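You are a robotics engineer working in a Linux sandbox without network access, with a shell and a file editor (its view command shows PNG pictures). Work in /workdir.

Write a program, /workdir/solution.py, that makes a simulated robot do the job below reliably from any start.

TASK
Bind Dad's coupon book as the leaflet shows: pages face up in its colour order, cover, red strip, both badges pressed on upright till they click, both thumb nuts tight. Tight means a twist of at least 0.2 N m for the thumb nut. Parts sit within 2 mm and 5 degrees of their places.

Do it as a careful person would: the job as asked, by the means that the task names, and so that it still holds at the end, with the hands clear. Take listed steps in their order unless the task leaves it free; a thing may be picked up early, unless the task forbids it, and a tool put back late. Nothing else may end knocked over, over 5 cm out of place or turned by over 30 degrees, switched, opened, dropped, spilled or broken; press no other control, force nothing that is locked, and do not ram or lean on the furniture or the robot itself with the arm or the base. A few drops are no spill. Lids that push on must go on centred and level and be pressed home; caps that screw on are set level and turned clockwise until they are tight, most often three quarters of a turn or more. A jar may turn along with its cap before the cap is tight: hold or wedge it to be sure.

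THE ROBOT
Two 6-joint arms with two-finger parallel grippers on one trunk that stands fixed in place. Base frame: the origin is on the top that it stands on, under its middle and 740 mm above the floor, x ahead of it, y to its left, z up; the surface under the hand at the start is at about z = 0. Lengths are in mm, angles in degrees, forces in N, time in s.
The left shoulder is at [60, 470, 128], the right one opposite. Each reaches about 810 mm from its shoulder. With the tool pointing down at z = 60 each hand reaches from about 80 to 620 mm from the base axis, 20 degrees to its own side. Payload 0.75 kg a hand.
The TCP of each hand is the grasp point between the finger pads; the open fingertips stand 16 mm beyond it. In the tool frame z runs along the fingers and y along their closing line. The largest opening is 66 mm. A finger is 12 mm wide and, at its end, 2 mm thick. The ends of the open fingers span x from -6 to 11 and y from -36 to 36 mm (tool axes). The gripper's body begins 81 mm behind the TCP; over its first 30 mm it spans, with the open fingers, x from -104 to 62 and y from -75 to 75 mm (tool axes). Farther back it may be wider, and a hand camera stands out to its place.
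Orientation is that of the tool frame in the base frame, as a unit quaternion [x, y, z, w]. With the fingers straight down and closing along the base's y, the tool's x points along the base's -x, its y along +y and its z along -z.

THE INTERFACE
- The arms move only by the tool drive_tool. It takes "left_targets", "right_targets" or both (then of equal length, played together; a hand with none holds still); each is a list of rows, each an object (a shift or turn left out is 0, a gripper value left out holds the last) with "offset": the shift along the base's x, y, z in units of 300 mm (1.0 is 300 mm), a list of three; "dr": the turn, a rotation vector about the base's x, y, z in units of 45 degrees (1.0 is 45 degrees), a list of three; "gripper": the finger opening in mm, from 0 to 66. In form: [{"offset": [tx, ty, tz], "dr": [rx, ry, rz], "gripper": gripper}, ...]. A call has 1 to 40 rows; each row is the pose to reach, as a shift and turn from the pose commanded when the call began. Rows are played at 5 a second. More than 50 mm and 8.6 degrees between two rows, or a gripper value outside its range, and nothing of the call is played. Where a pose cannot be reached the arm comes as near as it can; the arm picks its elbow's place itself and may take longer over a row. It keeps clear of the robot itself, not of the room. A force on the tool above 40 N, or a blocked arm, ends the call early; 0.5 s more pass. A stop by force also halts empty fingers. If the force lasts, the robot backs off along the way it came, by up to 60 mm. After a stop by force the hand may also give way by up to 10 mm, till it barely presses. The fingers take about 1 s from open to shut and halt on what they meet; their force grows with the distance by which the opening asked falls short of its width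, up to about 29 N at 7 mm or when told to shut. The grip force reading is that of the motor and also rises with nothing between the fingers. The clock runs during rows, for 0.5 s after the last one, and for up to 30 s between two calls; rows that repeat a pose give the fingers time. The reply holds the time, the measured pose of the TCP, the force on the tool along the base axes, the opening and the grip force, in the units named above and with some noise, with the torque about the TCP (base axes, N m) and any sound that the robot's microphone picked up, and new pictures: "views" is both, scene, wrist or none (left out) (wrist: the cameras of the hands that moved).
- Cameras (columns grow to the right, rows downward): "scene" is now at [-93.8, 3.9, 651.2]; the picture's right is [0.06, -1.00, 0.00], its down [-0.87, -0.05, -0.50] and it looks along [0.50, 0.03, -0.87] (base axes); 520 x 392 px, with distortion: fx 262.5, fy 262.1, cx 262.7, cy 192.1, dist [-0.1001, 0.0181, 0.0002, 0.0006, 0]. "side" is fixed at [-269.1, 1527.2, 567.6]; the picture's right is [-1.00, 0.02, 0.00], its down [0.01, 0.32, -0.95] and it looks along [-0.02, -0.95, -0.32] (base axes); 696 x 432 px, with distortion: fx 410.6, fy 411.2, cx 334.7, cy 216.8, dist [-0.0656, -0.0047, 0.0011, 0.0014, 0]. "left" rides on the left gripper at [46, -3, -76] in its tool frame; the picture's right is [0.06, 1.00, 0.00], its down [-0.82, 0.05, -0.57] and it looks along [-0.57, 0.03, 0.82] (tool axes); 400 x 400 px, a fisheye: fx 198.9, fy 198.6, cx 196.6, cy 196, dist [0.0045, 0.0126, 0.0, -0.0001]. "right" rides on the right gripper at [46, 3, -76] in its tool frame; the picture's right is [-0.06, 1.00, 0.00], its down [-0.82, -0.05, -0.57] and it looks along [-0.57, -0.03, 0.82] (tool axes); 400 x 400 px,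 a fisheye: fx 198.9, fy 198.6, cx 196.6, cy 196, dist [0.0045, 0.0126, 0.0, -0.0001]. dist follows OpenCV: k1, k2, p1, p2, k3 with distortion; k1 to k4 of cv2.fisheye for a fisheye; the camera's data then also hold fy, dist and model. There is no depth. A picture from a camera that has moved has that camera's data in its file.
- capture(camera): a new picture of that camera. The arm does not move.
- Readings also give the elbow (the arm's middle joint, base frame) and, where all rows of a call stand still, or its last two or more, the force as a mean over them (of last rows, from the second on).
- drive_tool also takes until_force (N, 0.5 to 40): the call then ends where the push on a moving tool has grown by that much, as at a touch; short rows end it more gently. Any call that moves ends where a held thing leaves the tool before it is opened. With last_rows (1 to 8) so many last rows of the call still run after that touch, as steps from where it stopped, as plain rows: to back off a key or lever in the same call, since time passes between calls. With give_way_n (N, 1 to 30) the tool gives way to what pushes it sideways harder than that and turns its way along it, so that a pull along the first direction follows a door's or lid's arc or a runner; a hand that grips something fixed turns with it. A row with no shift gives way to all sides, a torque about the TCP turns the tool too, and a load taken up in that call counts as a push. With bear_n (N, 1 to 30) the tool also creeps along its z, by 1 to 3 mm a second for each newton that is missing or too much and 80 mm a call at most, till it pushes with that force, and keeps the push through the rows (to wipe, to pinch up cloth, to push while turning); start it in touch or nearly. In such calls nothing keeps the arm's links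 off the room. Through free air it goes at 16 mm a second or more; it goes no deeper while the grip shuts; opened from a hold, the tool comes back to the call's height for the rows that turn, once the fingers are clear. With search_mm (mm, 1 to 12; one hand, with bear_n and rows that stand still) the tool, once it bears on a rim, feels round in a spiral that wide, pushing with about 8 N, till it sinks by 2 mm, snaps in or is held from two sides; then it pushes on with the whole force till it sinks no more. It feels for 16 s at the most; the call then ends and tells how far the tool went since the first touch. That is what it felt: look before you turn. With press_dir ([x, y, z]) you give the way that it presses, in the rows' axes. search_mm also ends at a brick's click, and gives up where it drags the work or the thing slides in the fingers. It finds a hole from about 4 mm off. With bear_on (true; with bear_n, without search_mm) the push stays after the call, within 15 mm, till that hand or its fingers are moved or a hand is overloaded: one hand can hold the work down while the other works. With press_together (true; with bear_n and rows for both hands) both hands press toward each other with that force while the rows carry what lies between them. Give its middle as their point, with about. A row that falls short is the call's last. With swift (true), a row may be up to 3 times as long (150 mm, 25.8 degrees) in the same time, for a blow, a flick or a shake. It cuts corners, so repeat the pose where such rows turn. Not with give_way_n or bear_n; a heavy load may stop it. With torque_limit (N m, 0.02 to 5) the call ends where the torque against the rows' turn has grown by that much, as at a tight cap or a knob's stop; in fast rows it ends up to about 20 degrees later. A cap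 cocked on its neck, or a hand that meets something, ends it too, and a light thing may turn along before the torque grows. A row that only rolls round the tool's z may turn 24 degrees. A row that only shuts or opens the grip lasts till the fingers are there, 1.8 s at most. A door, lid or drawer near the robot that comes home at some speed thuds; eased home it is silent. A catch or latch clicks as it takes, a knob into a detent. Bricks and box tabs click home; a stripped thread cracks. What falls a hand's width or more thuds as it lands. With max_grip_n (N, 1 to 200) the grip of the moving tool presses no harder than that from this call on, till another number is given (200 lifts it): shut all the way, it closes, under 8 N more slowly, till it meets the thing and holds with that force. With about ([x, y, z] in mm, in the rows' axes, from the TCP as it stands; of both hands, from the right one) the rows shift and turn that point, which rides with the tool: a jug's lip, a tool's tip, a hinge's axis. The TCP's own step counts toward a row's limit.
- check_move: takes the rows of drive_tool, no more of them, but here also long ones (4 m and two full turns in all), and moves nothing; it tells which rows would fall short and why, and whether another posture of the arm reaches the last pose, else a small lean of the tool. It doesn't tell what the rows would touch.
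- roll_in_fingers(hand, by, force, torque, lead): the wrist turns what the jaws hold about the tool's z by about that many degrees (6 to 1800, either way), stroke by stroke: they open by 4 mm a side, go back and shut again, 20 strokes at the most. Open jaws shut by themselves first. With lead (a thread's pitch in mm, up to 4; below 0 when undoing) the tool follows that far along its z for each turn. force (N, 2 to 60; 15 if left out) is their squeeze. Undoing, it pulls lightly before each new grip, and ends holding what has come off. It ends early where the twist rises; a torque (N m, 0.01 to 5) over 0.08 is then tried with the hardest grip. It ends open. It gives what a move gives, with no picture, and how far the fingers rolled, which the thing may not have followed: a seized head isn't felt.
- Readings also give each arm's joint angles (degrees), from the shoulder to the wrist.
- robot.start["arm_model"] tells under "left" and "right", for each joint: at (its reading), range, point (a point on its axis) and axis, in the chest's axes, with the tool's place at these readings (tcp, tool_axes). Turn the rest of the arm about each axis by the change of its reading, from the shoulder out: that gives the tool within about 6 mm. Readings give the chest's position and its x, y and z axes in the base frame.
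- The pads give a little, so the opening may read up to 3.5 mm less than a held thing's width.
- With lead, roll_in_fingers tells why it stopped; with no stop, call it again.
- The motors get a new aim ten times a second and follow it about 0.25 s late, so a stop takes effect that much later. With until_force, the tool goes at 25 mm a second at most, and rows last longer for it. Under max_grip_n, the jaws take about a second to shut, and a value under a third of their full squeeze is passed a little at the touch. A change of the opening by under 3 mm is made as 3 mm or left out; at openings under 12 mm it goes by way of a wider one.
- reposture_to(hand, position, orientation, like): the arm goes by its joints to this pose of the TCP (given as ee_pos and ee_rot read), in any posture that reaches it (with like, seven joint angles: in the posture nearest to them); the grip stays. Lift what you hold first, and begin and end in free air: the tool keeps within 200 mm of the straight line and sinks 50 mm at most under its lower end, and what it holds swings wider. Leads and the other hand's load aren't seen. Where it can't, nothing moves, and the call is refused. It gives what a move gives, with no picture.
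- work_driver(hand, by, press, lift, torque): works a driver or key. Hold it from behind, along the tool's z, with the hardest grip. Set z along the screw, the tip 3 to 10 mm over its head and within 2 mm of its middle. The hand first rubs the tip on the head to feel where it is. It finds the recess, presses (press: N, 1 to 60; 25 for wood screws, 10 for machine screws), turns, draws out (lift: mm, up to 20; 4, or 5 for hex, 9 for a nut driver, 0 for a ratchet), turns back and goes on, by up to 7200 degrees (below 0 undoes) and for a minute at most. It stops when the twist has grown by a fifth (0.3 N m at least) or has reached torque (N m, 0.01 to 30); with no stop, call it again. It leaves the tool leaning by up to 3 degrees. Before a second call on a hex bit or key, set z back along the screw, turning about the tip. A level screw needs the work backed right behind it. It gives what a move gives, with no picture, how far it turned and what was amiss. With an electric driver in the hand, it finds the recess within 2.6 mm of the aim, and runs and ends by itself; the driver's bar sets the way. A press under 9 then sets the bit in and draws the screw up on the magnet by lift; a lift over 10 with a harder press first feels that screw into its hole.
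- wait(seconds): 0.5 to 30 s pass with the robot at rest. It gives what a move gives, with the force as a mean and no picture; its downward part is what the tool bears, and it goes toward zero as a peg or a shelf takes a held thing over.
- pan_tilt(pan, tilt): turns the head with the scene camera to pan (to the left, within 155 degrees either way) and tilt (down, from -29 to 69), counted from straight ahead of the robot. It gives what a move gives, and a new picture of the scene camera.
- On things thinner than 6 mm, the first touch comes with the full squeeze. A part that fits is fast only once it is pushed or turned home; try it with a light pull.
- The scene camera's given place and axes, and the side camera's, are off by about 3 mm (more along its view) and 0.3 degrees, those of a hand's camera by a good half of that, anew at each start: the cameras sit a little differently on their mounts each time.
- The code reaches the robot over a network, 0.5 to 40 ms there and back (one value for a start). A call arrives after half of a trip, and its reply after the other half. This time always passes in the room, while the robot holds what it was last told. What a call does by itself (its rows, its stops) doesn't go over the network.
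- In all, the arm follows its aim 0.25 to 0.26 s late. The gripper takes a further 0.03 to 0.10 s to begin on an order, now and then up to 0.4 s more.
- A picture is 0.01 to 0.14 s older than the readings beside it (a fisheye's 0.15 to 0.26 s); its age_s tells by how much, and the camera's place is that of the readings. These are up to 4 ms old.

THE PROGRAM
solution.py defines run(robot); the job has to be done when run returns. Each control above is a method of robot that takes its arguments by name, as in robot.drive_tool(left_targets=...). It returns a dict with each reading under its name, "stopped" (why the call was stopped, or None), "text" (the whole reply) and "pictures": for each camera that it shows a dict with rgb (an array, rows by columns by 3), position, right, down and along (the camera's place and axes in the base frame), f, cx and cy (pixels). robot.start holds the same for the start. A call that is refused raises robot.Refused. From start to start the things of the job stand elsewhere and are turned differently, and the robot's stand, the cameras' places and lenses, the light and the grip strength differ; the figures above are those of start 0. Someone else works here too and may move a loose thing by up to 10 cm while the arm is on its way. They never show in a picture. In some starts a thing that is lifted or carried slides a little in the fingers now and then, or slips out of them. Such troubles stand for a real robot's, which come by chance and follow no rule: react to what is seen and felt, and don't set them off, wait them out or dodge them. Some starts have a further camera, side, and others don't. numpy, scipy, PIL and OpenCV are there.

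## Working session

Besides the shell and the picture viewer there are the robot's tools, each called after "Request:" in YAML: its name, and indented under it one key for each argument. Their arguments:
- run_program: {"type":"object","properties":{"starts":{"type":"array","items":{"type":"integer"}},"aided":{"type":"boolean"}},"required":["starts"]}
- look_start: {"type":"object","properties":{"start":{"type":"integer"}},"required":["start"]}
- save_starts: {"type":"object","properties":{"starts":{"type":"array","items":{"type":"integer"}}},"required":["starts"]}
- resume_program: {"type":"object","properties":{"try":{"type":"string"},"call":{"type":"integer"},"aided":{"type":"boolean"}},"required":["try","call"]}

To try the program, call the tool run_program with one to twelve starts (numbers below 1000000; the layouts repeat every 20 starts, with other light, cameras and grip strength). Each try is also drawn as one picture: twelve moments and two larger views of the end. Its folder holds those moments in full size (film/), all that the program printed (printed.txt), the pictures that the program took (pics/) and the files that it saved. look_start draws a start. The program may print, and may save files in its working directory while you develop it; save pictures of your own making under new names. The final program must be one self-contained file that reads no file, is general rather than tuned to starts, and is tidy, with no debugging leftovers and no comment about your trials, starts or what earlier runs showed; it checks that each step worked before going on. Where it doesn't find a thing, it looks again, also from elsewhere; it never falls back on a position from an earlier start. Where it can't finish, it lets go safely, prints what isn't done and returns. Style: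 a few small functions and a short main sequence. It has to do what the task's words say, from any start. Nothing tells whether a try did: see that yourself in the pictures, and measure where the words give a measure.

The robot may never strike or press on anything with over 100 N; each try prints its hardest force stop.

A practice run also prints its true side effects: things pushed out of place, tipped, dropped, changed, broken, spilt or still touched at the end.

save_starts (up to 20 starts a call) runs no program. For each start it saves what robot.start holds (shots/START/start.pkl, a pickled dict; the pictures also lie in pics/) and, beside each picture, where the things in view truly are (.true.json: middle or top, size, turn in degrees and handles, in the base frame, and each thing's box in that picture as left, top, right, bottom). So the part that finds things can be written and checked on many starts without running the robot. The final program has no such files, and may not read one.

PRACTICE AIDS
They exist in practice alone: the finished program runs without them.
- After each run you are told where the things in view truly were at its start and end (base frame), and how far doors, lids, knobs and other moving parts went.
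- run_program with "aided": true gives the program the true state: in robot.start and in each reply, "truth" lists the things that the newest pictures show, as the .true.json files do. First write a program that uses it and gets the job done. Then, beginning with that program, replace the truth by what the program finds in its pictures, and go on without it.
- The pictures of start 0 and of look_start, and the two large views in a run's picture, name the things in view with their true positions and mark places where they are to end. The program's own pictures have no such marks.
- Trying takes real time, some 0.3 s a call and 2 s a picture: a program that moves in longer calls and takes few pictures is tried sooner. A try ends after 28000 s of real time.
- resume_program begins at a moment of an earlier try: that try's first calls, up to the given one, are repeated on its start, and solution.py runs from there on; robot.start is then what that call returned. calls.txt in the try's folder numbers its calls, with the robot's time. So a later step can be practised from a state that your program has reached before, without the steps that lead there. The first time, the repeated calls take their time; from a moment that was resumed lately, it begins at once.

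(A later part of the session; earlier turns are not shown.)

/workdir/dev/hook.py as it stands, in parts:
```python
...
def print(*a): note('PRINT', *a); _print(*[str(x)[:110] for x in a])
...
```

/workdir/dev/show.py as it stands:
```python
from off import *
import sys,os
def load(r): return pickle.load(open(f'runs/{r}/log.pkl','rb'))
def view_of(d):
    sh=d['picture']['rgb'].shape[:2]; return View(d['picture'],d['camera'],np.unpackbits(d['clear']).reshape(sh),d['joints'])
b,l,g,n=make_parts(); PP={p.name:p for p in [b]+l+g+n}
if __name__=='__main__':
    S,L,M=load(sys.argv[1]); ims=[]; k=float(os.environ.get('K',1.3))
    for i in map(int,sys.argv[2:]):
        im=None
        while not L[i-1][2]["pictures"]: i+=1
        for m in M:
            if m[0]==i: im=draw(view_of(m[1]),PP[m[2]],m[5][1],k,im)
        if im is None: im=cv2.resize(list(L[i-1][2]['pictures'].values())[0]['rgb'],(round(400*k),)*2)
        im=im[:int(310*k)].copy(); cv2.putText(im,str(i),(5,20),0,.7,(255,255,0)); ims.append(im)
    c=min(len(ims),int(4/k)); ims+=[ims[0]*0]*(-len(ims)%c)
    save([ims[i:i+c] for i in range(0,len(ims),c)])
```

Request:
run_program:
  starts: [33,34,35,36,37,38,39,29,20,22,24,25]
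  aided: true

```text
start 33: the program ran to its end; ended at 2136 s after 1004 calls; force stops 0; side effects: none; picture: runs/029_start33/film.png
truly, at the start (base frame, mm): book back board middle [322.0, -12.0, 23.0], turned -81.0 degrees; coupon page middle [341.0, 343.0, 20.0], turned -92.0 degrees; coupon page middle [372.0, 203.0, 20.0], turned -2.0 degrees; coupon page middle [437.0, -327.0, 20.0], turned -91.0 degrees; coupon page middle [251.0, 346.0, 20.0], turned -92.0 degrees; coupon page middle [257.0, -325.0, 20.0], turned -91.0 degrees; coupon page middle [431.0, 340.0, 20.0], turned -92.0 degrees; book front board middle [347.0, -320.0, 22.0], turned -91.0 degrees; spine strip middle [348.0, -213.0, 21.0], turned -1.0 degrees; star badge middle [236.0, 207.0, 11.0], turned -92.0 degrees; thumb nut middle [259.0, -161.0, 13.0], turned -91.0 degrees; heart badge middle [449.0, -163.0, 11.0], turned -91.0 degrees; thumb nut middle [344.0, -162.0, 13.0], turned -91.0 degrees; cover tray middle [347.0, -275.0, 9.0], turned -91.0 degrees; page tray middle [339.0, 299.0, 9.0], turned -92.0 degrees; coupon book leaflet middle [618.0, 34.0, 133.0], turned -90.0 degrees
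truly, at the end (base frame, mm): book back board middle [292.0, 8.0, 23.0], turned 150.0 degrees; coupon page middle [293.0, 8.0, 10.0], turned 151.0 degrees; coupon page middle [292.0, 7.0, 12.0], turned 151.0 degrees; coupon page middle [293.0, 8.0, 15.0], turned 150.0 degrees; coupon page middle [293.0, 7.0, 18.0], turned 151.0 degrees; coupon page middle [292.0, 7.0, 21.0], turned 150.0 degrees; coupon page middle [292.0, 7.0, 24.0], turned 150.0 degrees; book front board middle [298.0, 4.0, 30.0], turned 150.0 degrees; spine strip middle [288.0, -12.0, 31.0], turned -30.0 degrees; star badge middle [351.0, -12.0, 34.0], turned 151.0 degrees; thumb nut middle [327.0, -35.0, 41.0], turned 45.0 degrees; heart badge middle [257.0, 41.0, 34.0], turned 151.0 degrees; thumb nut middle [216.0, -23.0, 12.0], turned 77.0 degrees; page tray middle [339.0, 299.0, 9.0], turned -92.0 degrees; cover tray middle [348.0, -275.0, 9.0], turned -91.0 degrees; red t-shirt middle [629.0, 410.0, 35.0], its own corners (two of the hem, then the upper outer ends) [[548.0, 415.0, 2.0], [624.0, 433.0, 1.0], [645.0, 312.0, 1.0], [568.0, 483.0, 3.0]], the middle of its top edge [721.0, 357.0, 2.0], 17% lying open
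second thumb nut: the second thumb nut has moved
second thumb nut: the fingers missed the second thumb nut
second thumb nut: the second thumb nut has moved
second thumb nut: the fingers missed the second thumb nut
Not done: second thumb nut (the second thumb nut does not get into its place).

start 34: the program ran to its end; ended at 2022 s after 924 calls; force stops 0; side effects: none; picture: runs/029_start34/film.png
truly, at the start (base frame, mm): book back board middle [372.0, 36.0, 23.0], turned -176.0 degrees; coupon page middle [338.0, 331.0, 20.0], turned -98.0 degrees; coupon page middle [355.0, 188.0, 20.0], turned -8.0 degrees; coupon page middle [429.0, -316.0, 20.0], turned -90.0 degrees; coupon page middle [248.0, 342.0, 20.0], turned -98.0 degrees; coupon page middle [249.0, -315.0, 20.0], turned -90.0 degrees; coupon page middle [427.0, 319.0, 20.0], turned -98.0 degrees; book front board middle [339.0, -310.0, 22.0], turned -90.0 degrees; spine strip middle [340.0, -203.0, 21.0], turned 0.0 degrees; star badge middle [220.0, 206.0, 11.0], turned -98.0 degrees; thumb nut middle [244.0, -170.0, 13.0], turned 93.0 degrees; heart badge middle [440.0, -152.0, 11.0], turned -90.0 degrees; thumb nut middle [335.0, -152.0, 13.0], turned -90.0 degrees; page tray middle [332.0, 287.0, 9.0], turned -98.0 degrees; cover tray middle [339.0, -265.0, 9.0], turned -90.0 degrees; coupon book leaflet middle [615.0, 20.0, 133.0], turned -90.0 degrees
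truly, at the end (base frame, mm): book back board middle [234.0, -43.0, 23.0], turned 164.0 degrees; coupon page middle [234.0, -42.0, 9.0], turned 164.0 degrees; coupon page middle [233.0, -44.0, 12.0], turned 164.0 degrees; coupon page middle [234.0, -43.0, 15.0], turned 164.0 degrees; coupon page middle [234.0, -43.0, 18.0], turned 164.0 degrees; coupon page middle [235.0, -44.0, 21.0], turned 164.0 degrees; coupon page middle [234.0, -43.0, 24.0], turned 164.0 degrees; book front board middle [240.0, -45.0, 30.0], turned 164.0 degrees; spine strip middle [234.0, -64.0, 31.0], turned -16.0 degrees; star badge middle [295.0, -48.0, 34.0], turned 164.0 degrees; thumb nut middle [277.0, -76.0, 41.0], turned 14.0 degrees; heart badge middle [191.0, -18.0, 34.0], turned 165.0 degrees; thumb nut middle [191.0, -52.0, 41.0], turned -140.0 degrees; page tray middle [332.0, 287.0, 9.0], turned -98.0 degrees; cover tray middle [339.0, -265.0, 9.0], turned -90.0 degrees; red t-shirt middle [629.0, 410.0, 35.0], its own corners (two of the hem, then the upper outer ends) [[548.0, 415.0, 2.0], [624.0, 433.0, 1.0], [645.0, 312.0, 1.0], [568.0, 483.0, 3.0]], the middle of its top edge [721.0, 357.0, 2.0], 17% lying open
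first thumb nut: the first thumb nut has moved
The book is bound.

start 35: the program ran to its end; ended at 2374 s after 1082 calls; force stops 1, the hardest at 40 N; side effects: none; picture: runs/029_start35/film.png
truly, at the start (base frame, mm): book back board middle [289.0, -46.0, 23.0], turned -78.0 degrees; coupon page middle [345.0, 269.0, 20.0], turned -88.0 degrees; coupon page middle [385.0, 131.0, 20.0], turned 2.0 degrees; coupon page middle [445.0, -431.0, 20.0], turned -90.0 degrees; coupon page middle [255.0, 267.0, 20.0], turned -88.0 degrees; coupon page middle [265.0, -431.0, 20.0], turned -90.0 degrees; coupon page middle [435.0, 272.0, 20.0], turned -88.0 degrees; book front board middle [355.0, -425.0, 22.0], turned -90.0 degrees; spine strip middle [355.0, -318.0, 21.0], turned 0.0 degrees; star badge middle [249.0, 128.0, 11.0], turned -88.0 degrees; thumb nut middle [165.0, -350.0, 7.0], turned -157.0 degrees; heart badge middle [455.0, -267.0, 11.0], turned -90.0 degrees; thumb nut middle [350.0, -267.0, 13.0], turned -90.0 degrees; page tray middle [347.0, 225.0, 9.0], turned -88.0 degrees; coupon book leaflet middle [615.0, -80.0, 133.0], turned -90.0 degrees; cover tray middle [355.0, -380.0, 9.0], turned -90.0 degrees
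truly, at the end (base frame, mm): book back board middle [266.0, -52.0, 23.0], turned 127.0 degrees; coupon page middle [266.0, -53.0, 9.0], turned 126.0 degrees; coupon page middle [267.0, -53.0, 12.0], turned 126.0 degrees; coupon page middle [266.0, -52.0, 15.0], turned 127.0 degrees; coupon page middle [267.0, -53.0, 18.0], turned 126.0 degrees; coupon page middle [266.0, -53.0, 21.0], turned 126.0 degrees; coupon page middle [266.0, -53.0, 24.0], turned 126.0 degrees; book front board middle [270.0, -58.0, 30.0], turned 126.0 degrees; spine strip middle [254.0, -69.0, 31.0], turned -54.0 degrees; star badge middle [312.0, -94.0, 34.0], turned 125.0 degrees; thumb nut middle [280.0, -105.0, 41.0], turned 101.0 degrees; heart badge middle [248.0, -7.0, 34.0], turned 127.0 degrees; thumb nut middle [227.0, -32.0, 41.0], turned 9.0 degrees; cover tray middle [355.0, -380.0, 9.0], turned -90.0 degrees; page tray middle [347.0, 226.0, 9.0], turned -88.0 degrees; napkin middle [642.0, -423.0, 22.0], its own corners [[614.0, -323.0, 1.0], [655.0, -447.0, 1.0], [661.0, -528.0, 1.0], [585.0, -359.0, 1.0]], 24% lying open
truly, parts that move: blue gift mailer right front ear turns from 90 (shut) to 0 (open) degrees: -0 at the start, -0 to -0 on the way, -0 at the end; blue gift mailer front wall turns from 90 (shut) to 0 (open) degrees: 0 at the start, 0 to 0 on the way, 0 at the end
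red page: the book has moved
yellow page: stopped in row 1 (right hand): the force on the tool passed its limit at 40 N (the readings are f
first thumb nut: [192.  93. 127.] is out of the left arm's reach
first thumb nut: [191.  89. 127.] is out of the left arm's reach
first thumb nut: [199.  90. 128.] is out of the left arm's reach
second thumb nut: [388. -30. 129.] is out of the left arm's reach
second thumb nut: [389. -31. 127.] is out of the left arm's reach
second thumb nut: [382. -63. 129.] is out of the left arm's reach
second thumb nut: [385. -66. 128.] is out of the left arm's reach
second thumb nut: [383. -73. 128.] is out of the left arm's reach
Not done: second thumb nut (the second thumb nut does not get into its place).

start 36: the program ran to its end; ended at 2145 s after 973 calls; force stops 0; side effects: none; picture: runs/029_start36/film.png
truly, at the start (base frame, mm): book back board middle [316.0, 37.0, 23.0], turned 163.0 degrees; coupon page middle [351.0, 366.0, 20.0], turned -89.0 degrees; coupon page middle [389.0, 227.0, 20.0], turned 1.0 degrees; coupon page middle [445.0, -331.0, 20.0], turned -90.0 degrees; coupon page middle [261.0, 364.0, 20.0], turned -89.0 degrees; coupon page middle [265.0, -331.0, 20.0], turned -90.0 degrees; coupon page middle [441.0, 367.0, 20.0], turned -89.0 degrees; book front board middle [355.0, -325.0, 22.0], turned -90.0 degrees; spine strip middle [355.0, -218.0, 21.0], turned 0.0 degrees; star badge middle [253.0, 225.0, 11.0], turned -89.0 degrees; thumb nut middle [195.0, -163.0, 7.0], turned -49.0 degrees; heart badge middle [455.0, -167.0, 11.0], turned -90.0 degrees; thumb nut middle [350.0, -167.0, 13.0], turned -90.0 degrees; cover tray middle [355.0, -280.0, 9.0], turned -90.0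 degrees; page tray middle [352.0, 322.0, 9.0], turned -89.0 degrees; coupon book leaflet middle [615.0, 20.0, 133.0], turned -90.0 degrees
truly, at the end (base frame, mm): book back board middle [240.0, -32.0, 23.0], turned 177.0 degrees; coupon page middle [241.0, -33.0, 9.0], turned 177.0 degrees; coupon page middle [241.0, -31.0, 12.0], turned 177.0 degrees; coupon page middle [240.0, -32.0, 15.0], turned 177.0 degrees; coupon page middle [241.0, -32.0, 18.0], turned 176.0 degrees; coupon page middle [240.0, -32.0, 21.0], turned 177.0 degrees; coupon page middle [240.0, -32.0, 24.0], turned 176.0 degrees; book front board middle [246.0, -32.0, 30.0], turned 176.0 degrees; spine strip middle [245.0, -52.0, 31.0], turned -4.0 degrees; star badge middle [301.0, -24.0, 34.0], turned 176.0 degrees; thumb nut middle [290.0, -55.0, 41.0], turned -93.0 degrees; heart badge middle [193.0, -17.0, 34.0], turned 175.0 degrees; thumb nut middle [200.0, -50.0, 41.0], turned -130.0 degrees; page tray middle [352.0, 322.0, 9.0], turned -89.0 degrees; cover tray middle [355.0, -280.0, 9.0], turned -90.0 degrees; red t-shirt middle [629.0, 410.0, 35.0], its own corners (two of the hem, then the upper outer ends) [[548.0, 415.0, 2.0], [624.0, 433.0, 1.0], [645.0, 312.0, 1.0], [568.0, 483.0, 3.0]], the middle of its top edge [721.0, 357.0, 2.0], 17% lying open
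back board: stopped in row 8 (left hand): the held thing left the tool; the commanded pose is now the measured
The book is bound.

start 37: the program ran to its end; ended at 1781 s after 805 calls; force stops 0; side effects: none; picture: runs/029_start37/film.png
truly, at the start (base frame, mm): book back board middle [380.0, 48.0, 23.0], turned 25.0 degrees; coupon page middle [338.0, 365.0, 20.0], turned -96.0 degrees; coupon page middle [358.0, 223.0, 20.0], turned -6.0 degrees; coupon page middle [419.0, -330.0, 20.0], turned -93.0 degrees; coupon page middle [249.0, 375.0, 20.0], turned -96.0 degrees; coupon page middle [239.0, -322.0, 20.0], turned -93.0 degrees; coupon page middle [428.0, 355.0, 20.0], turned -96.0 degrees; book front board middle [329.0, -320.0, 22.0], turned -93.0 degrees; spine strip middle [334.0, -213.0, 21.0], turned -3.0 degrees; star badge middle [223.0, 238.0, 11.0], turned -96.0 degrees; thumb nut middle [226.0, -175.0, 13.0], turned -64.0 degrees; heart badge middle [436.0, -167.0, 11.0], turned -93.0 degrees; thumb nut middle [331.0, -162.0, 13.0], turned -93.0 degrees; page tray middle [333.0, 321.0, 9.0], turned -96.0 degrees; cover tray middle [331.0, -275.0, 9.0], turned -93.0 degrees; coupon book leaflet middle [619.0, 3.0, 133.0], turned -86.0 degrees
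truly, at the end (base frame, mm): book back board middle [242.0, -16.0, 23.0], turned 172.0 degrees; coupon page middle [243.0, -16.0, 9.0], turned 171.0 degrees; coupon page middle [243.0, -16.0, 12.0], turned 172.0 degrees; coupon page middle [242.0, -16.0, 15.0], turned 172.0 degrees; coupon page middle [242.0, -15.0, 18.0], turned 172.0 degrees; coupon page middle [243.0, -15.0, 21.0], turned 171.0 degrees; coupon page middle [243.0, -16.0, 24.0], turned 171.0 degrees; book front board middle [248.0, -16.0, 30.0], turned 171.0 degrees; spine strip middle [245.0, -37.0, 31.0], turned -8.0 degrees; star badge middle [303.0, -13.0, 34.0], turned 171.0 degrees; thumb nut middle [290.0, -43.0, 41.0], turned -120.0 degrees; heart badge middle [197.0, 4.0, 34.0], turned 171.0 degrees; thumb nut middle [201.0, -30.0, 41.0], turned -141.0 degrees; page tray middle [334.0, 321.0, 9.0], turned -96.0 degrees; cover tray middle [331.0, -275.0, 9.0], turned -93.0 degrees; red t-shirt middle [629.0, 410.0, 35.0], its own corners (two of the hem, then the upper outer ends) [[548.0, 415.0, 2.0], [624.0, 433.0, 1.0], [645.0, 312.0, 1.0], [568.0, 483.0, 3.0]], the middle of its top edge [721.0, 357.0, 2.0], 17% lying open
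star badge: the fingers missed the star badge
star badge: the fingers missed the star badge
The book is bound.

start 38: the program ran to its end; ended at 2103 s after 962 calls; force stops 0; side effects: none; picture: runs/029_start38/film.png
truly, at the start (base frame, mm): book back board middle [389.0, 1.0, 23.0], turned -127.0 degrees; coupon page middle [351.0, 370.0, 20.0], turned -93.0 degrees; coupon page middle [379.0, 229.0, 20.0], turned -3.0 degrees; coupon page middle [445.0, -331.0, 20.0], turned -90.0 degrees; coupon page middle [261.0, 375.0, 20.0], turned -93.0 degrees; coupon page middle [265.0, -331.0, 20.0], turned -90.0 degrees; coupon page middle [440.0, 365.0, 20.0], turned -93.0 degrees; book front board middle [355.0, -325.0, 22.0], turned -90.0 degrees; spine strip middle [355.0, -218.0, 21.0], turned 0.0 degrees; star badge middle [243.0, 236.0, 11.0], turned -93.0 degrees; thumb nut middle [183.0, -186.0, 7.0], turned 38.0 degrees; heart badge middle [455.0, -167.0, 11.0], turned -90.0 degrees; thumb nut middle [350.0, -167.0, 13.0], turned -90.0 degrees; page tray middle [348.0, 326.0, 9.0], turned -93.0 degrees; coupon book leaflet middle [619.0, 77.0, 133.0], turned -88.0 degrees; cover tray middle [355.0, -280.0, 9.0], turned -90.0 degrees
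truly, at the end (base frame, mm): book back board middle [244.0, -72.0, 23.0], turned 148.0 degrees; coupon page middle [244.0, -71.0, 9.0], turned 148.0 degrees; coupon page middle [245.0, -71.0, 12.0], turned 148.0 degrees; coupon page middle [245.0, -72.0, 15.0], turned 148.0 degrees; coupon page middle [245.0, -71.0, 18.0], turned 148.0 degrees; coupon page middle [245.0, -72.0, 21.0], turned 147.0 degrees; coupon page middle [244.0, -72.0, 24.0], turned 147.0 degrees; book front board middle [250.0, -75.0, 30.0], turned 147.0 degrees; spine strip middle [240.0, -92.0, 31.0], turned -32.0 degrees; star badge middle [302.0, -94.0, 34.0], turned 145.0 degrees; thumb nut middle [277.0, -116.0, 41.0], turned 160.0 degrees; heart badge middle [211.0, -36.0, 34.0], turned 151.0 degrees; thumb nut middle [201.0, -68.0, 41.0], turned -162.0 degrees; page tray middle [348.0, 326.0, 9.0], turned -93.0 degrees; cover tray middle [356.0, -288.0, 9.0], turned -89.0 degrees; red t-shirt middle [629.0, 410.0, 35.0], its own corners (two of the hem, then the upper outer ends) [[548.0, 415.0, 2.0], [624.0, 433.0, 1.0], [645.0, 312.0, 1.0], [568.0, 483.0, 3.0]], the middle of its top edge [721.0, 357.0, 2.0], 17% lying open
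truly, parts that move: blue gift mailer left front ear turns from 90 (shut) to 0 (open) degrees: -0 at the start, -0 to -0 on the way, -0 at the end; blue gift mailer front wall turns from 90 (shut) to 0 (open) degrees: 0 at the start, 0 to 0 on the way, 0 at the end
The book is bound.

start 39: the program ran to its end; ended at 2169 s after 994 calls; force stops 0; side effects: none; picture: runs/029_start39/film.png
truly, at the start (base frame, mm): book back board middle [336.0, 13.0, 23.0], turned 132.0 degrees; coupon page middle [354.0, 350.0, 20.0], turned -91.0 degrees; coupon page middle [387.0, 210.0, 20.0], turned -1.0 degrees; coupon page middle [445.0, -331.0, 20.0], turned -90.0 degrees; coupon page middle [264.0, 352.0, 20.0], turned -91.0 degrees; coupon page middle [265.0, -331.0, 20.0], turned -90.0 degrees; coupon page middle [444.0, 348.0, 20.0], turned -91.0 degrees; book front board middle [355.0, -325.0, 22.0], turned -90.0 degrees; spine strip middle [355.0, -218.0, 21.0], turned 0.0 degrees; star badge middle [251.0, 213.0, 11.0], turned -91.0 degrees; thumb nut middle [265.0, -167.0, 13.0], turned -90.0 degrees; heart badge middle [455.0, -167.0, 11.0], turned -90.0 degrees; thumb nut middle [350.0, -167.0, 13.0], turned -90.0 degrees; cover tray middle [355.0, -280.0, 9.0], turned -90.0 degrees; page tray middle [353.0, 306.0, 9.0], turned -91.0 degrees; coupon book leaflet middle [622.0, 17.0, 133.0], turned -90.0 degrees
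truly, at the end (base frame, mm): book back board middle [242.0, -26.0, 23.0], turned 165.0 degrees; coupon page middle [242.0, -26.0, 9.0], turned 165.0 degrees; coupon page middle [241.0, -26.0, 12.0], turned 165.0 degrees; coupon page middle [242.0, -26.0, 15.0], turned 165.0 degrees; coupon page middle [242.0, -26.0, 18.0], turned 165.0 degrees; coupon page middle [241.0, -27.0, 21.0], turned 165.0 degrees; coupon page middle [241.0, -27.0, 24.0], turned 165.0 degrees; book front board middle [248.0, -29.0, 30.0], turned 165.0 degrees; spine strip middle [242.0, -47.0, 31.0], turned -16.0 degrees; star badge middle [303.0, -31.0, 33.0], turned 165.0 degrees; thumb nut middle [286.0, -59.0, 41.0], turned -153.0 degrees; heart badge middle [199.0, -3.0, 34.0], turned 166.0 degrees; thumb nut middle [199.0, -35.0, 41.0], turned -139.0 degrees; page tray middle [353.0, 306.0, 9.0], turned -91.0 degrees; cover tray middle [355.0, -280.0, 9.0], turned -90.0 degrees; red t-shirt middle [629.0, 410.0, 35.0], its own corners (two of the hem, then the upper outer ends) [[548.0, 415.0, 2.0], [624.0, 433.0, 1.0], [645.0, 312.0, 1.0], [568.0, 483.0, 3.0]], the middle of its top edge [721.0, 357.0, 2.0], 17% lying open
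The book is bound.

start 29: the program ran to its end; ended at 2076 s after 946 calls; force stops 0; side effects: none; picture: runs/029_start29/film.png
truly, at the start (base frame, mm): book back board middle [321.0, 70.0, 23.0], turned -154.0 degrees; coupon page middle [355.0, 364.0, 20.0], turned -90.0 degrees; coupon page middle [391.0, 225.0, 20.0], turned 0.0 degrees; coupon page middle [445.0, -331.0, 20.0], turned -90.0 degrees; coupon page middle [265.0, 364.0, 20.0], turned -90.0 degrees; coupon page middle [265.0, -331.0, 20.0], turned -90.0 degrees; coupon page middle [445.0, 364.0, 20.0], turned -90.0 degrees; book front board middle [355.0, -325.0, 22.0], turned -90.0 degrees; spine strip middle [355.0, -218.0, 21.0], turned 0.0 degrees; star badge middle [255.0, 225.0, 11.0], turned -90.0 degrees; thumb nut middle [179.0, -251.0, 7.0], turned 107.0 degrees; heart badge middle [455.0, -167.0, 11.0], turned -90.0 degrees; thumb nut middle [350.0, -167.0, 13.0], turned -90.0 degrees; cover tray middle [355.0, -280.0, 9.0], turned -90.0 degrees; page tray middle [355.0, 320.0, 9.0], turned -90.0 degrees; coupon book leaflet middle [615.0, 20.0, 133.0], turned -90.0 degrees
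truly, at the end (base frame, mm): book back board middle [238.0, -10.0, 23.0], turned 167.0 degrees; coupon page middle [238.0, -10.0, 9.0], turned 166.0 degrees; coupon page middle [237.0, -9.0, 12.0], turned 167.0 degrees; coupon page middle [237.0, -10.0, 15.0], turned 167.0 degrees; coupon page middle [238.0, -9.0, 18.0], turned 166.0 degrees; coupon page middle [238.0, -11.0, 21.0], turned 167.0 degrees; coupon page middle [238.0, -10.0, 24.0], turned 167.0 degrees; book front board middle [244.0, -12.0, 30.0], turned 167.0 degrees; spine strip middle [240.0, -30.0, 31.0], turned -13.0 degrees; star badge middle [299.0, -13.0, 34.0], turned 166.0 degrees; thumb nut middle [283.0, -41.0, 41.0], turned 56.0 degrees; heart badge middle [194.0, 12.0, 34.0], turned 168.0 degrees; thumb nut middle [195.0, -20.0, 41.0], turned 36.0 degrees; page tray middle [355.0, 320.0, 9.0], turned -90.0 degrees; cover tray middle [355.0, -280.0, 9.0], turned -90.0 degrees; red t-shirt middle [629.0, 410.0, 35.0], its own corners (two of the hem, then the upper outer ends) [[548.0, 415.0, 2.0], [624.0, 433.0, 1.0], [645.0, 312.0, 1.0], [568.0, 483.0, 3.0]], the middle of its top edge [721.0, 357.0, 2.0], 17% lying open
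truly, parts that move: blue gift mailer front wall turns from 90 (shut) to 0 (open) degrees: 0 at the start, 0 to 0 on the way, 0 at the end
star badge: the star badge has moved
The book is bound.

start 20: the program ran to its end; ended at 1834 s after 816 calls; force stops 0; side effects: none; picture: runs/029_start20/film.png
truly, at the start (base frame, mm): book back board middle [318.0, 81.0, 23.0], turned -31.0 degrees; coupon page middle [339.0, 404.0, 20.0], turned -88.0 degrees; coupon page middle [380.0, 267.0, 20.0], turned 2.0 degrees; coupon page middle [445.0, -281.0, 20.0], turned -90.0 degrees; coupon page middle [249.0, 401.0, 20.0], turned -88.0 degrees; coupon page middle [265.0, -281.0, 20.0], turned -90.0 degrees; coupon page middle [429.0, 408.0, 20.0], turned -88.0 degrees; book front board middle [355.0, -275.0, 22.0], turned -90.0 degrees; spine strip middle [355.0, -168.0, 21.0], turned 0.0 degrees; star badge middle [244.0, 261.0, 11.0], turned -88.0 degrees; thumb nut middle [169.0, -262.0, 7.0], turned 20.0 degrees; heart badge middle [455.0, -117.0, 11.0], turned -90.0 degrees; thumb nut middle [350.0, -117.0, 13.0], turned -90.0 degrees; page tray middle [341.0, 360.0, 9.0], turned -88.0 degrees; cover tray middle [355.0, -230.0, 9.0], turned -90.0 degrees; red t-shirt middle [629.0, 460.0, 35.0], its own corners (two of the hem, then the upper outer ends) [[548.0, 465.0, 2.0], [624.0, 483.0, 1.0], [645.0, 362.0, 1.0], [568.0, 533.0, 3.0]], the middle of its top edge [720.0, 407.0, 2.0], 17% lying open
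truly, at the end (base frame, mm): book back board middle [247.0, -17.0, 23.0], turned 179.0 degrees; coupon page middle [248.0, -17.0, 9.0], turned 180.0 degrees; coupon page middle [248.0, -17.0, 12.0], turned 179.0 degrees; coupon page middle [248.0, -17.0, 15.0], turned 179.0 degrees; coupon page middle [248.0, -17.0, 18.0], turned 179.0 degrees; coupon page middle [248.0, -17.0, 21.0], turned 179.0 degrees; coupon page middle [248.0, -17.0, 24.0], turned 179.0 degrees; book front board middle [254.0, -17.0, 30.0], turned 179.0 degrees; spine strip middle [253.0, -37.0, 31.0], turned -1.0 degrees; star badge middle [308.0, -6.0, 34.0], turned 178.0 degrees; thumb nut middle [298.0, -37.0, 41.0], turned 174.0 degrees; heart badge middle [200.0, -4.0, 34.0], turned 179.0 degrees; thumb nut middle [208.0, -36.0, 41.0], turned -133.0 degrees; page tray middle [341.0, 360.0, 9.0], turned -88.0 degrees; cover tray middle [355.0, -230.0, 9.0], turned -90.0 degrees; red t-shirt middle [629.0, 460.0, 35.0], its own corners (two of the hem, then the upper outer ends) [[548.0, 465.0, 2.0], [624.0, 483.0, 1.0], [645.0, 362.0, 1.0], [568.0, 533.0, 3.0]], the middle of its top edge [720.0, 407.0, 2.0], 17% lying open
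truly, parts that move: blue gift mailer front wall turns from 90 (shut) to 0 (open) degrees: 0 at the start, 0 to 0 on the way, 0 at the end; blue gift mailer right front ear turns from 90 (shut) to 0 (open) degrees: -0 at the start, -0 to -0 on the way, -0 at the end
second thumb nut: [202. -18.  62.] is out of the right arm's reach
The book is bound.

start 22: the program ran to its end; ended at 1848 s after 819 calls; force stops 0; side effects: none; picture: runs/029_start22/film.png
truly, at the start (base frame, mm): book back board middle [274.0, -1.0, 23.0], turned 42.0 degrees; coupon page middle [355.0, 364.0, 20.0], turned -90.0 degrees; coupon page middle [391.0, 225.0, 20.0], turned 0.0 degrees; coupon page middle [437.0, -329.0, 20.0], turned -89.0 degrees; coupon page middle [265.0, 364.0, 20.0], turned -90.0 degrees; coupon page middle [257.0, -331.0, 20.0], turned -89.0 degrees; coupon page middle [445.0, 364.0, 20.0], turned -90.0 degrees; book front board middle [347.0, -324.0, 22.0], turned -89.0 degrees; spine strip middle [346.0, -217.0, 21.0], turned 1.0 degrees; star badge middle [255.0, 225.0, 11.0], turned -90.0 degrees; thumb nut middle [166.0, -279.0, 7.0], turned -105.0 degrees; heart badge middle [445.0, -165.0, 11.0], turned -89.0 degrees; thumb nut middle [340.0, -166.0, 13.0], turned -89.0 degrees; page tray middle [355.0, 320.0, 9.0], turned -90.0 degrees; cover tray middle [347.0, -279.0, 9.0], turned -89.0 degrees; coupon book leaflet middle [622.0, 1.0, 133.0], turned -91.0 degrees
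truly, at the end (base frame, mm): book back board middle [240.0, -37.0, 23.0], turned -170.0 degrees; coupon page middle [240.0, -37.0, 9.0], turned -170.0 degrees; coupon page middle [240.0, -36.0, 12.0], turned -170.0 degrees; coupon page middle [241.0, -38.0, 15.0], turned -170.0 degrees; coupon page middle [240.0, -36.0, 18.0], turned -170.0 degrees; coupon page middle [240.0, -38.0, 21.0], turned -170.0 degrees; coupon page middle [240.0, -37.0, 24.0], turned -170.0 degrees; book front board middle [247.0, -36.0, 30.0], turned -171.0 degrees; spine strip middle [249.0, -56.0, 31.0], turned 9.0 degrees; star badge middle [298.0, -15.0, 34.0], turned -170.0 degrees; thumb nut middle [294.0, -48.0, 41.0], turned -134.0 degrees; heart badge middle [191.0, -33.0, 34.0], turned -171.0 degrees; thumb nut middle [205.0, -63.0, 41.0], turned -124.0 degrees; page tray middle [355.0, 320.0, 9.0], turned -90.0 degrees; cover tray middle [347.0, -279.0, 9.0], turned -89.0 degrees; red t-shirt middle [629.0, 410.0, 35.0], its own corners (two of the hem, then the upper outer ends) [[548.0, 415.0, 2.0], [624.0, 433.0, 1.0], [645.0, 312.0, 1.0], [568.0, 483.0, 3.0]], the middle of its top edge [721.0, 357.0, 2.0], 17% lying open
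truly, parts that move: blue gift mailer left front ear turns from 90 (shut) to 0 (open) degrees: -0 at the start, -0 to -0 on the way, -0 at the end
The book is bound.

start 24: the program ran to its end; ended at 2361 s after 1069 calls; force stops 0; side effects: none; picture: runs/029_start24/film.png
truly, at the start (base frame, mm): book back board middle [269.0, 91.0, 23.0], turned 26.0 degrees; coupon page middle [355.0, 367.0, 20.0], turned -90.0 degrees; coupon page middle [392.0, 228.0, 20.0], turned 0.0 degrees; coupon page middle [440.0, -316.0, 20.0], turned -91.0 degrees; coupon page middle [265.0, 366.0, 20.0], turned -90.0 degrees; coupon page middle [260.0, -313.0, 20.0], turned -91.0 degrees; coupon page middle [445.0, 368.0, 20.0], turned -90.0 degrees; book front board middle [350.0, -308.0, 22.0], turned -91.0 degrees; spine strip middle [352.0, -202.0, 21.0], turned -1.0 degrees; star badge middle [256.0, 227.0, 11.0], turned -90.0 degrees; thumb nut middle [240.0, -173.0, 13.0], turned -5.0 degrees; heart badge middle [453.0, -153.0, 11.0], turned -91.0 degrees; thumb nut middle [349.0, -150.0, 13.0], turned -91.0 degrees; cover tray middle [351.0, -263.0, 9.0], turned -91.0 degrees; page tray middle [355.0, 323.0, 9.0], turned -90.0 degrees; coupon book leaflet middle [615.0, 20.0, 133.0], turned -90.0 degrees
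truly, at the end (base frame, mm): book back board middle [244.0, -33.0, 23.0], turned 174.0 degrees; coupon page middle [244.0, -32.0, 9.0], turned 174.0 degrees; coupon page middle [244.0, -32.0, 12.0], turned 174.0 degrees; coupon page middle [244.0, -32.0, 15.0], turned 174.0 degrees; coupon page middle [245.0, -33.0, 18.0], turned 174.0 degrees; coupon page middle [244.0, -33.0, 21.0], turned 174.0 degrees; coupon page middle [244.0, -33.0, 24.0], turned 174.0 degrees; book front board middle [250.0, -34.0, 30.0], turned 174.0 degrees; spine strip middle [248.0, -53.0, 31.0], turned -5.0 degrees; star badge middle [305.0, -27.0, 34.0], turned 174.0 degrees; thumb nut middle [293.0, -58.0, 41.0], turned -45.0 degrees; heart badge middle [198.0, -16.0, 34.0], turned 175.0 degrees; thumb nut middle [203.0, -49.0, 41.0], turned -139.0 degrees; page tray middle [355.0, 323.0, 9.0], turned -90.0 degrees; cover tray middle [351.0, -264.0, 9.0], turned -91.0 degrees; red t-shirt middle [629.0, 410.0, 35.0], its own corners (two of the hem, then the upper outer ends) [[548.0, 415.0, 2.0], [624.0, 433.0, 1.0], [645.0, 312.0, 1.0], [568.0, 483.0, 3.0]], the middle of its top edge [721.0, 357.0, 2.0], 17% lying open
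truly, parts that move: blue gift mailer front wall turns from 90 (shut) to 0 (open) degrees: 0 at the start, 0 to 0 on the way, 0 at the end
The book is bound.

start 25: the program ran to its end; ended at 1342 s after 596 calls; force stops 0; side effects: none; picture: runs/029_start25/film.png
truly, at the start (base frame, mm): book back board middle [269.0, -111.0, 23.0], turned 163.0 degrees; coupon page middle [350.0, 271.0, 20.0], turned -87.0 degrees; coupon page middle [392.0, 134.0, 20.0], turned 3.0 degrees; coupon page middle [448.0, -431.0, 20.0], turned -90.0 degrees; coupon page middle [260.0, 268.0, 20.0], turned -87.0 degrees; coupon page middle [268.0, -432.0, 20.0], turned -90.0 degrees; coupon page middle [440.0, 275.0, 20.0], turned -87.0 degrees; book front board middle [358.0, -425.0, 22.0], turned -90.0 degrees; spine strip middle [357.0, -318.0, 21.0], turned 0.0 degrees; star badge middle [256.0, 128.0, 11.0], turned -87.0 degrees; thumb nut middle [242.0, -272.0, 13.0], turned -115.0 degrees; heart badge middle [457.0, -267.0, 11.0], turned -90.0 degrees; thumb nut middle [352.0, -268.0, 13.0], turned -90.0 degrees; page tray middle [352.0, 228.0, 9.0], turned -87.0 degrees; cover tray middle [358.0, -380.0, 9.0], turned -90.0 degrees; coupon book leaflet middle [620.0, -68.0, 133.0], turned -89.0 degrees
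truly, at the end (base frame, mm): book back board middle [221.0, -15.0, 23.0], turned -179.0 degrees; coupon page middle [222.0, -15.0, 9.0], turned -179.0 degrees; coupon page middle [222.0, -16.0, 12.0], turned -179.0 degrees; coupon page middle [221.0, -16.0, 15.0], turned -179.0 degrees; coupon page middle [222.0, -15.0, 18.0], turned -179.0 degrees; coupon page middle [222.0, -16.0, 21.0], turned -179.0 degrees; coupon page middle [221.0, -16.0, 24.0], turned -179.0 degrees; book front board middle [227.0, -16.0, 29.0], turned -178.0 degrees; spine strip middle [228.0, -36.0, 31.0], turned 2.0 degrees; star badge middle [281.0, -2.0, 33.0], turned -178.0 degrees; thumb nut middle [244.0, -271.0, 13.0], turned -115.0 degrees; heart badge middle [456.0, -247.0, 11.0], turned -89.0 degrees; thumb nut middle [354.0, -267.0, 13.0], turned -90.0 degrees; cover tray middle [359.0, -380.0, 9.0], turned -90.0 degrees; page tray middle [352.0, 228.0, 9.0], turned -87.0 degrees; napkin middle [642.0, -423.0, 22.0], its own corners [[614.0, -323.0, 1.0], [655.0, -447.0, 1.0], [661.0, -528.0, 1.0], [585.0, -359.0, 1.0]], 24% lying open
heart badge: the heart badge does not go on
heart badge: the fingers missed the heart badge
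heart badge: the fingers missed the heart badge
heart badge: the fingers missed the heart badge
heart badge: the fingers missed the heart badge
Not done: heart badge, first thumb nut, second thumb nut (the heart badge does not get into its place).
```

```bash
cd /workdir && cp -r src old/src_029; cat > dev/n.sh <<'EOF'
#!/bin/bash
# n.sh RUN first last [exclude]
awk -v a=$2 -v b=$3 '$1>=a && $1<=b' runs/$1/notes.txt | grep -v "${4:-settle}" | python3 -c "
import sys,re
last=None
for l in sys.stdin:
    l=re.sub(r'-?\d+\.\d*',lambda m:('%g'%(round(float(m[0]),1 if abs(float(m[0]))>1 else 2)+0)),l); l=re.sub(r' +',' ',l).replace('[ ','[').replace(' ]',']').replace('thumb ','').strip()
    if ' see ' in l: l=l[:l.index(']')+1]
    print(l[:140])"
EOF
chmod +x dev/n.sh; grep PRINT runs/029_start{33,25,37,34,20,29,35,36}/notes.txt | cut -c15-90; dev/n.sh 029_start25 400 600 "settle\|sink\|see strip\|base" | grep -A70 "===== heart" | head -70
```

```text
33/notes.txt:912 PRINT second thumb nut: the second thumb nut has moved
33/notes.txt:932 PRINT second thumb nut: the fingers missed the second thumb
33/notes.txt:979 PRINT second thumb nut: the second thumb nut has moved
33/notes.txt:1001 PRINT second thumb nut: the fingers missed the second thum
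33/notes.txt:1003 PRINT Not done: second thumb nut (the second thumb nut doe
25/notes.txt:514 PRINT heart badge: the heart badge does not go on
25/notes.txt:536 PRINT heart badge: the fingers missed the heart badge
25/notes.txt:554 PRINT heart badge: the fingers missed the heart badge
25/notes.txt:574 PRINT heart badge: the fingers missed the heart badge
25/notes.txt:593 PRINT heart badge: the fingers missed the heart badge
25/notes.txt:595 PRINT Not done: heart badge, first thumb nut, second thumb 
37/notes.txt:351 PRINT star badge: the fingers missed the star badge
37/notes.txt:373 PRINT star badge: the fingers missed the star badge
37/notes.txt:804 PRINT The book is bound.
34/notes.txt:641 PRINT first thumb nut: the first thumb nut has moved
34/notes.txt:923 PRINT The book is bound.
20/notes.txt:653 PRINT second thumb nut: [202. -18.  62.] is out of the righ
20/notes.txt:815 PRINT The book is bound.
29/notes.txt:354 PRINT star badge: the star badge has moved
29/notes.txt:945 PRINT The book is bound.
35/notes.txt:75 PRINT red page: the book has moved
35/notes.txt:176 PRINT yellow page: stopped in row 1 (right hand): the force
35/notes.txt:665 PRINT first thumb nut: [192.  93. 127.] is out of the left 
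35/notes.txt:705 PRINT first thumb nut: [191.  89. 127.] is out of the left 
35/notes.txt:746 PRINT first thumb nut: [199.  90. 128.] is out of the left 
35/notes.txt:906 PRINT second thumb nut: [388. -30. 129.] is out of the left
35/notes.txt:948 PRINT second thumb nut: [389. -31. 127.] is out of the left
35/notes.txt:989 PRINT second thumb nut: [382. -63. 129.] is out of the left
35/notes.txt:1039 PRINT second thumb nut: [385. -66. 128.] is out of the lef
35/notes.txt:1079 PRINT second thumb nut: [383. -73. 128.] is out of the lef
35/notes.txt:1081 PRINT Not done: second thumb nut (the second thumb nut doe
36/notes.txt:48 PRINT back board: stopped in row 8 (left hand): the held thi
36/notes.txt:972 PRINT The book is bound.
519 ===== heart badge right 1182.8
521 see heart badge -0.31 0.24 [458.4 -266.6 18.7 0 0 1.6]
521 see heart badge 1 1 [458.6 -258.6 11.7 0 0 0.15]
523 see heart badge 1 1 [459.5 -258.9 14.1 0 0 -0.32]
523 see heart badge 1 1 [459.5 -258.9 14.1 0 0 -0.37]
523 measured heart badge 1 [458.9 -259 15.4] 0.54 [0.02 -0.01]
527 measured strip 0.98 [234.1 -38.1 33.7] -179 [0.13 1.6]
527 facing [[105.2, 147.5], [16.5, 20.2]]
527 SEATED? heart badge [279.4 -252 -22.3 0 0 89.5]
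530 see heart badge 0.99 1 [459.1 -258.7 15 -0.01 0.01 0.14]
530 see heart badge 0.99 1 [459.1 -258.7 15 -0.01 0.01 0.14]
535 bear 3 [-2.1, -1.3, -1.9] [462.7 -256.5 20.1]
536 gripped heart badge 0 [-4.2 -1.2 -4.9 -0.31 1.3 -15.5]
536 PRINT heart badge: the fingers missed the heart badge
538 ===== heart badge right 1221.4
540 see heart badge 1 0.98 [459.3 -258.9 12 0 0 -0.01]
540 see heart badge 1 0.98 [459.3 -258.9 12.1 0 0 -0.02]
542 see heart badge 1 1 [459.9 -258.7 13.7 0 0 -0.18]
542 see heart badge 1 1 [459.9 -258.7 13.7 0 0 -0.22]
542 measured heart badge 0.98 [459.4 -258.9 14.6] 0.81 [0.01 0]
546 measured strip 0.98 [233.8 -38.2 33.6] -179 [-0.03 1.6]
546 facing [[114, 147.4], [17.9, 19.3]]
546 SEATED? heart badge [280.2 -251.8 -23 0 0 89.8]
549 see heart badge 1 1 [459.6 -258.5 14.4 0 0 0.21]
549 see heart badge 1 1 [459.6 -258.5 14.4 0 0 0.21]
553 bear 3 [-4.1, -1.8, -0.3] [461.9 -256.8 18.9]
554 gripped heart badge 0 [-2.7 -0.97 -4.4 -0.42 1.4 -16]
554 PRINT heart badge: the fingers missed the heart badge
556 ===== heart badge right 1257.1
558 see heart badge 1 1 [458.5 -251.6 12.7 0 0 -0.57]
558 see heart badge 1 1 [458.5 -251.6 12.4 0 0 -0.71]
560 see heart badge 1 1 [459.1 -251.8 14.1 0 0 0.49]
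560 see heart badge 1 1 [459.1 -251.8 14 0 0 0.51]
560 measured heart badge 1 [458.7 -251.9 14.8] 0.94 [0.01 -0.01]
564 measured strip 0.99 [233.8 -38.2 33.3] -179 [-0.3 1.8]
564 facing [[111.5, 140.9], [17.8, 19]]
564 SEATED? heart badge [279.5 -244.7 -22.4 0 0 89.9]
567 see heart badge 0.99 1 [459.3 -251.5 14.6 0 0.01 1.4]
567 see heart badge 0.99 1 [459.3 -251.5 14.6 0 0.01 1.4]
573 bear 3 [-3.8, -2, -3] [462.9 -249.1 19.4]
574 gripped heart badge 0 [-4.2 -1.4 -4.7 -0.41 1.1 -14.7]
574 PRINT heart badge: the fingers missed the heart badge
576 ===== heart badge right 1298.8
578 see heart badge 1 1 [459 -251.8 12.1 0 0 0.57]
578 see heart badge 1 1 [459 -251.8 12.1 0 0 0.54]
580 see heart badge 1 1 [459.5 -251.5 14 0 0 0.2]
580 see heart badge 1 1 [459.5 -251.5 14 0 0 0.14]
580 measured heart badge 0.98 [459.2 -251.7 14.5] 0.77 [0.01 0]
584 measured strip 0.95 [233.6 -38.3 33.1] -179 [-0.76 -1.3]
584 facing [[111, 143.5], [17.7, 19.4]]
584 SEATED? heart badge [280.1 -244.4 -22.6 0 0 89.8]
587 see heart badge 0.99 1 [459.5 -251.4 14.4 0 0 0.85]
587 see heart badge 0.99 1 [459.5 -251.4 14.4 0 0 0.85]
592 bear 3 [-6.4, -2.7, -2.8] [464.2 -249.1 20.2]
593 gripped heart badge 0 [-5.3 -0.9 -5.7 -0.42 1.6 -15.2]
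593 PRINT heart badge: the fingers missed the heart badge
595 PRINT Not done: heart badge, first nut, second nut (the heart badge does not get into its place).
```

```bash
cd /workdir && dev/n.sh 029_start25 330 519 "settle\|sink\|see \|facing" | grep "PROBE\|grip\|PRESS\|measured strip\|heard" ; dev/n.sh 029_start25 395 415 xx | head -24; dev/n.sh 029_start25 530 536 xx; dev/n.sh 029_start37 343 351 xx; PYTHONPATH=$PYTHONPATH:dev python3 dev/show.py 029_start25 $(grep -m1 "PROBE heart" runs/029_start25/notes.txt | cut -d' ' -f1) 521 530 && cp v/a.png v/b.png;  PYTHONPATH=$PYTHONPATH:dev python3 dev/show.py 029_start37 335 337 344; python3 -c "
import cv2,numpy as np; cv2.imwrite('v/a.png',np.vstack([cv2.imread('v/b.png'),cv2.imread('v/a.png')]))"
```

```text
334 PROBE strip -7.8 [-0.32 0 -8.4 0.04 -0.71 0.41]
341 measured strip 1 [234.2 -39.3 33.9] -179.3 [0.34 -0.18]
350 measured strip 0.97 [232.6 -36.2 36] -178.6 [0.2 -1.6]
358 gripped star badge 20.7 [0.47 -1.6 6.3 -0.02 0.23 -14.7]
368 PROBE star badge -3.1 [0.69 -0.62 -3.1 -0.12 -0.08 -0.09]
369 TEXT heard: snap
372 PRESSED True
385 measured strip 0.94 [233.9 -39.1 33.7] -179.8 [-0.13 -2.1]
396 gripped heart badge 20.7 [-2.4 0.6 2.9 -0.07 0.83 -15.8]
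407 PROBE heart badge -1 [-0.25 2.3 -1 0.56 -0.18 -0.07]
415 PROBE heart badge -2.4 [0.52 2.3 -2.4 0.66 -0.2 -10.1]
423 PROBE heart badge -2.5 [0.64 1.6 -2.5 0.71 -0.25 -0.23]
435 PROBE heart badge -1.9 [0.54 2 -1.9 0.78 -0.16 0.42]
444 PROBE heart badge -2.7 [0.7 0.81 -2.7 0.79 -0.16 0.25]
454 PROBE heart badge -2.2 [0.42 2.3 -2.2 0.65 -0.2 0.5]
463 PROBE heart badge -2.6 [0.27 0.99 -2.6 0.13 -0.41 0.07]
473 PROBE heart badge -2.5 [0.41 2 -2.5 0.66 -0.18 -0.18]
485 PROBE heart badge -2.6 [0.59 1.4 -2.6 0.15 -0.13 -0.18]
496 PROBE heart badge -2.9 [0.92 2.3 -2.9 0.7 -0.31 -0.08]
505 PROBE heart badge -0.95 [-0.26 3.3 -0.95 0.88 -0.29 -1.5]
513 PROBE heart badge -2 [0.99 1 -2 0.91 -0.34 1.2]
395 bear 3 [-3.5, -0.9, -1.6] [463.6 -271.4 10.7]
396 gripped heart badge 20.7 [-2.4 0.6 2.9 -0.07 0.83 -15.8]
397 held heart badge 0.9 [-2.5 0.59 3 -0.07 0.83 -16.6]
400 held heart badge 0.93 [-2.5 0.59 3 -0.07 0.84 -16.4]
400 see strip 1 1 [233.8 -39.2 33.7 0.04 0 -179.7]
400 see strip 1 1 [233.8 -39.2 33.7 0.04 0 -179.7]
400 base 0.94 [-0.23 -0.41 -0.02 0.01 0.04 -0.59]
403 settle [-1.4 -1.6 -1.2 -0.44 0.36 0.06]
404 settle [-0.68 1.1 1.3 0.21 -0.11 0.07]
405 settle [0.58 -0.18 -0.33 0.02 0.02 0.01]
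405 sink 9.3 0.33 2.8
406 sink 5.5 5.9 11.6
407 held heart badge 0.9 [-2.9 0.61 3.9 -0.06 0.82 -16.5]
407 PROBE heart badge -1 [-0.25 2.3 -1 0.56 -0.18 -0.07]
410 held heart badge 0.9 [-3.2 0.59 4.3 -0.06 0.81 -16.4]
410 see strip 1 0.99 [233.7 -39.3 33.8 -0.11 -0.01 179.9]
410 see strip 1 0.99 [233.7 -39.3 33.8 -0.11 -0.01 179.9]
410 base 0.92 [-0.29 -0.28 0.1 0.02 0.03 -0.51]
413 settle [-0.25 -0.06 -1 -0.04 0.1 -0.24]
413 sink 10 1 4.2
414 sink 5.2 6.2 9
415 held heart badge 0.93 [-3.9 0.65 4.2 -0.13 0.79 -26.7]
415 PROBE heart badge -2.4 [0.52 2.3 -2.4 0.66 -0.2 -10.1]
530 see heart badge 0.99 1 [459.1 -258.7 15 -0.01 0.01 0.14]
530 see heart badge 0.99 1 [459.1 -258.7 15 -0.01 0.01 0.14]
532 settle [0.25 -1.4 -0.03 -0.41 0.11 -0.41]
533 settle [1.1 -0.11 -0.05 0.03 0.18 0.27]
533 sink 14.4 0.05 4.1
534 sink 9.6 9.3 18.6
535 bear 3 [-2.1, -1.3, -1.9] [462.7 -256.5 20.1]
536 gripped heart badge 0 [-4.2 -1.2 -4.9 -0.31 1.3 -15.5]
536 PRINT heart badge: the fingers missed the heart badge
344 settle [1.1 -2.6 -0.49 -0.04 0.17 0.15]
345 settle [-0.11 -0.21 -0.75 0.18 -0.16 0.02]
345 sink 14.9 0.75 4.2
346 sink 1.7 1.5 6.3
347 sink 1.6 3.1 10.3
348 sink 1.6 4.8 18.3
349 sink 1.5 6.3 25.1
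350 bear 3 [0.3, 0.4, -6.4] [233.4 222.5 23.3]
351 gripped star badge 0 [-9.4 17.1 -8.8 3.5 2.4 -14.9]
351 PRINT star badge: the fingers missed the star badge
```

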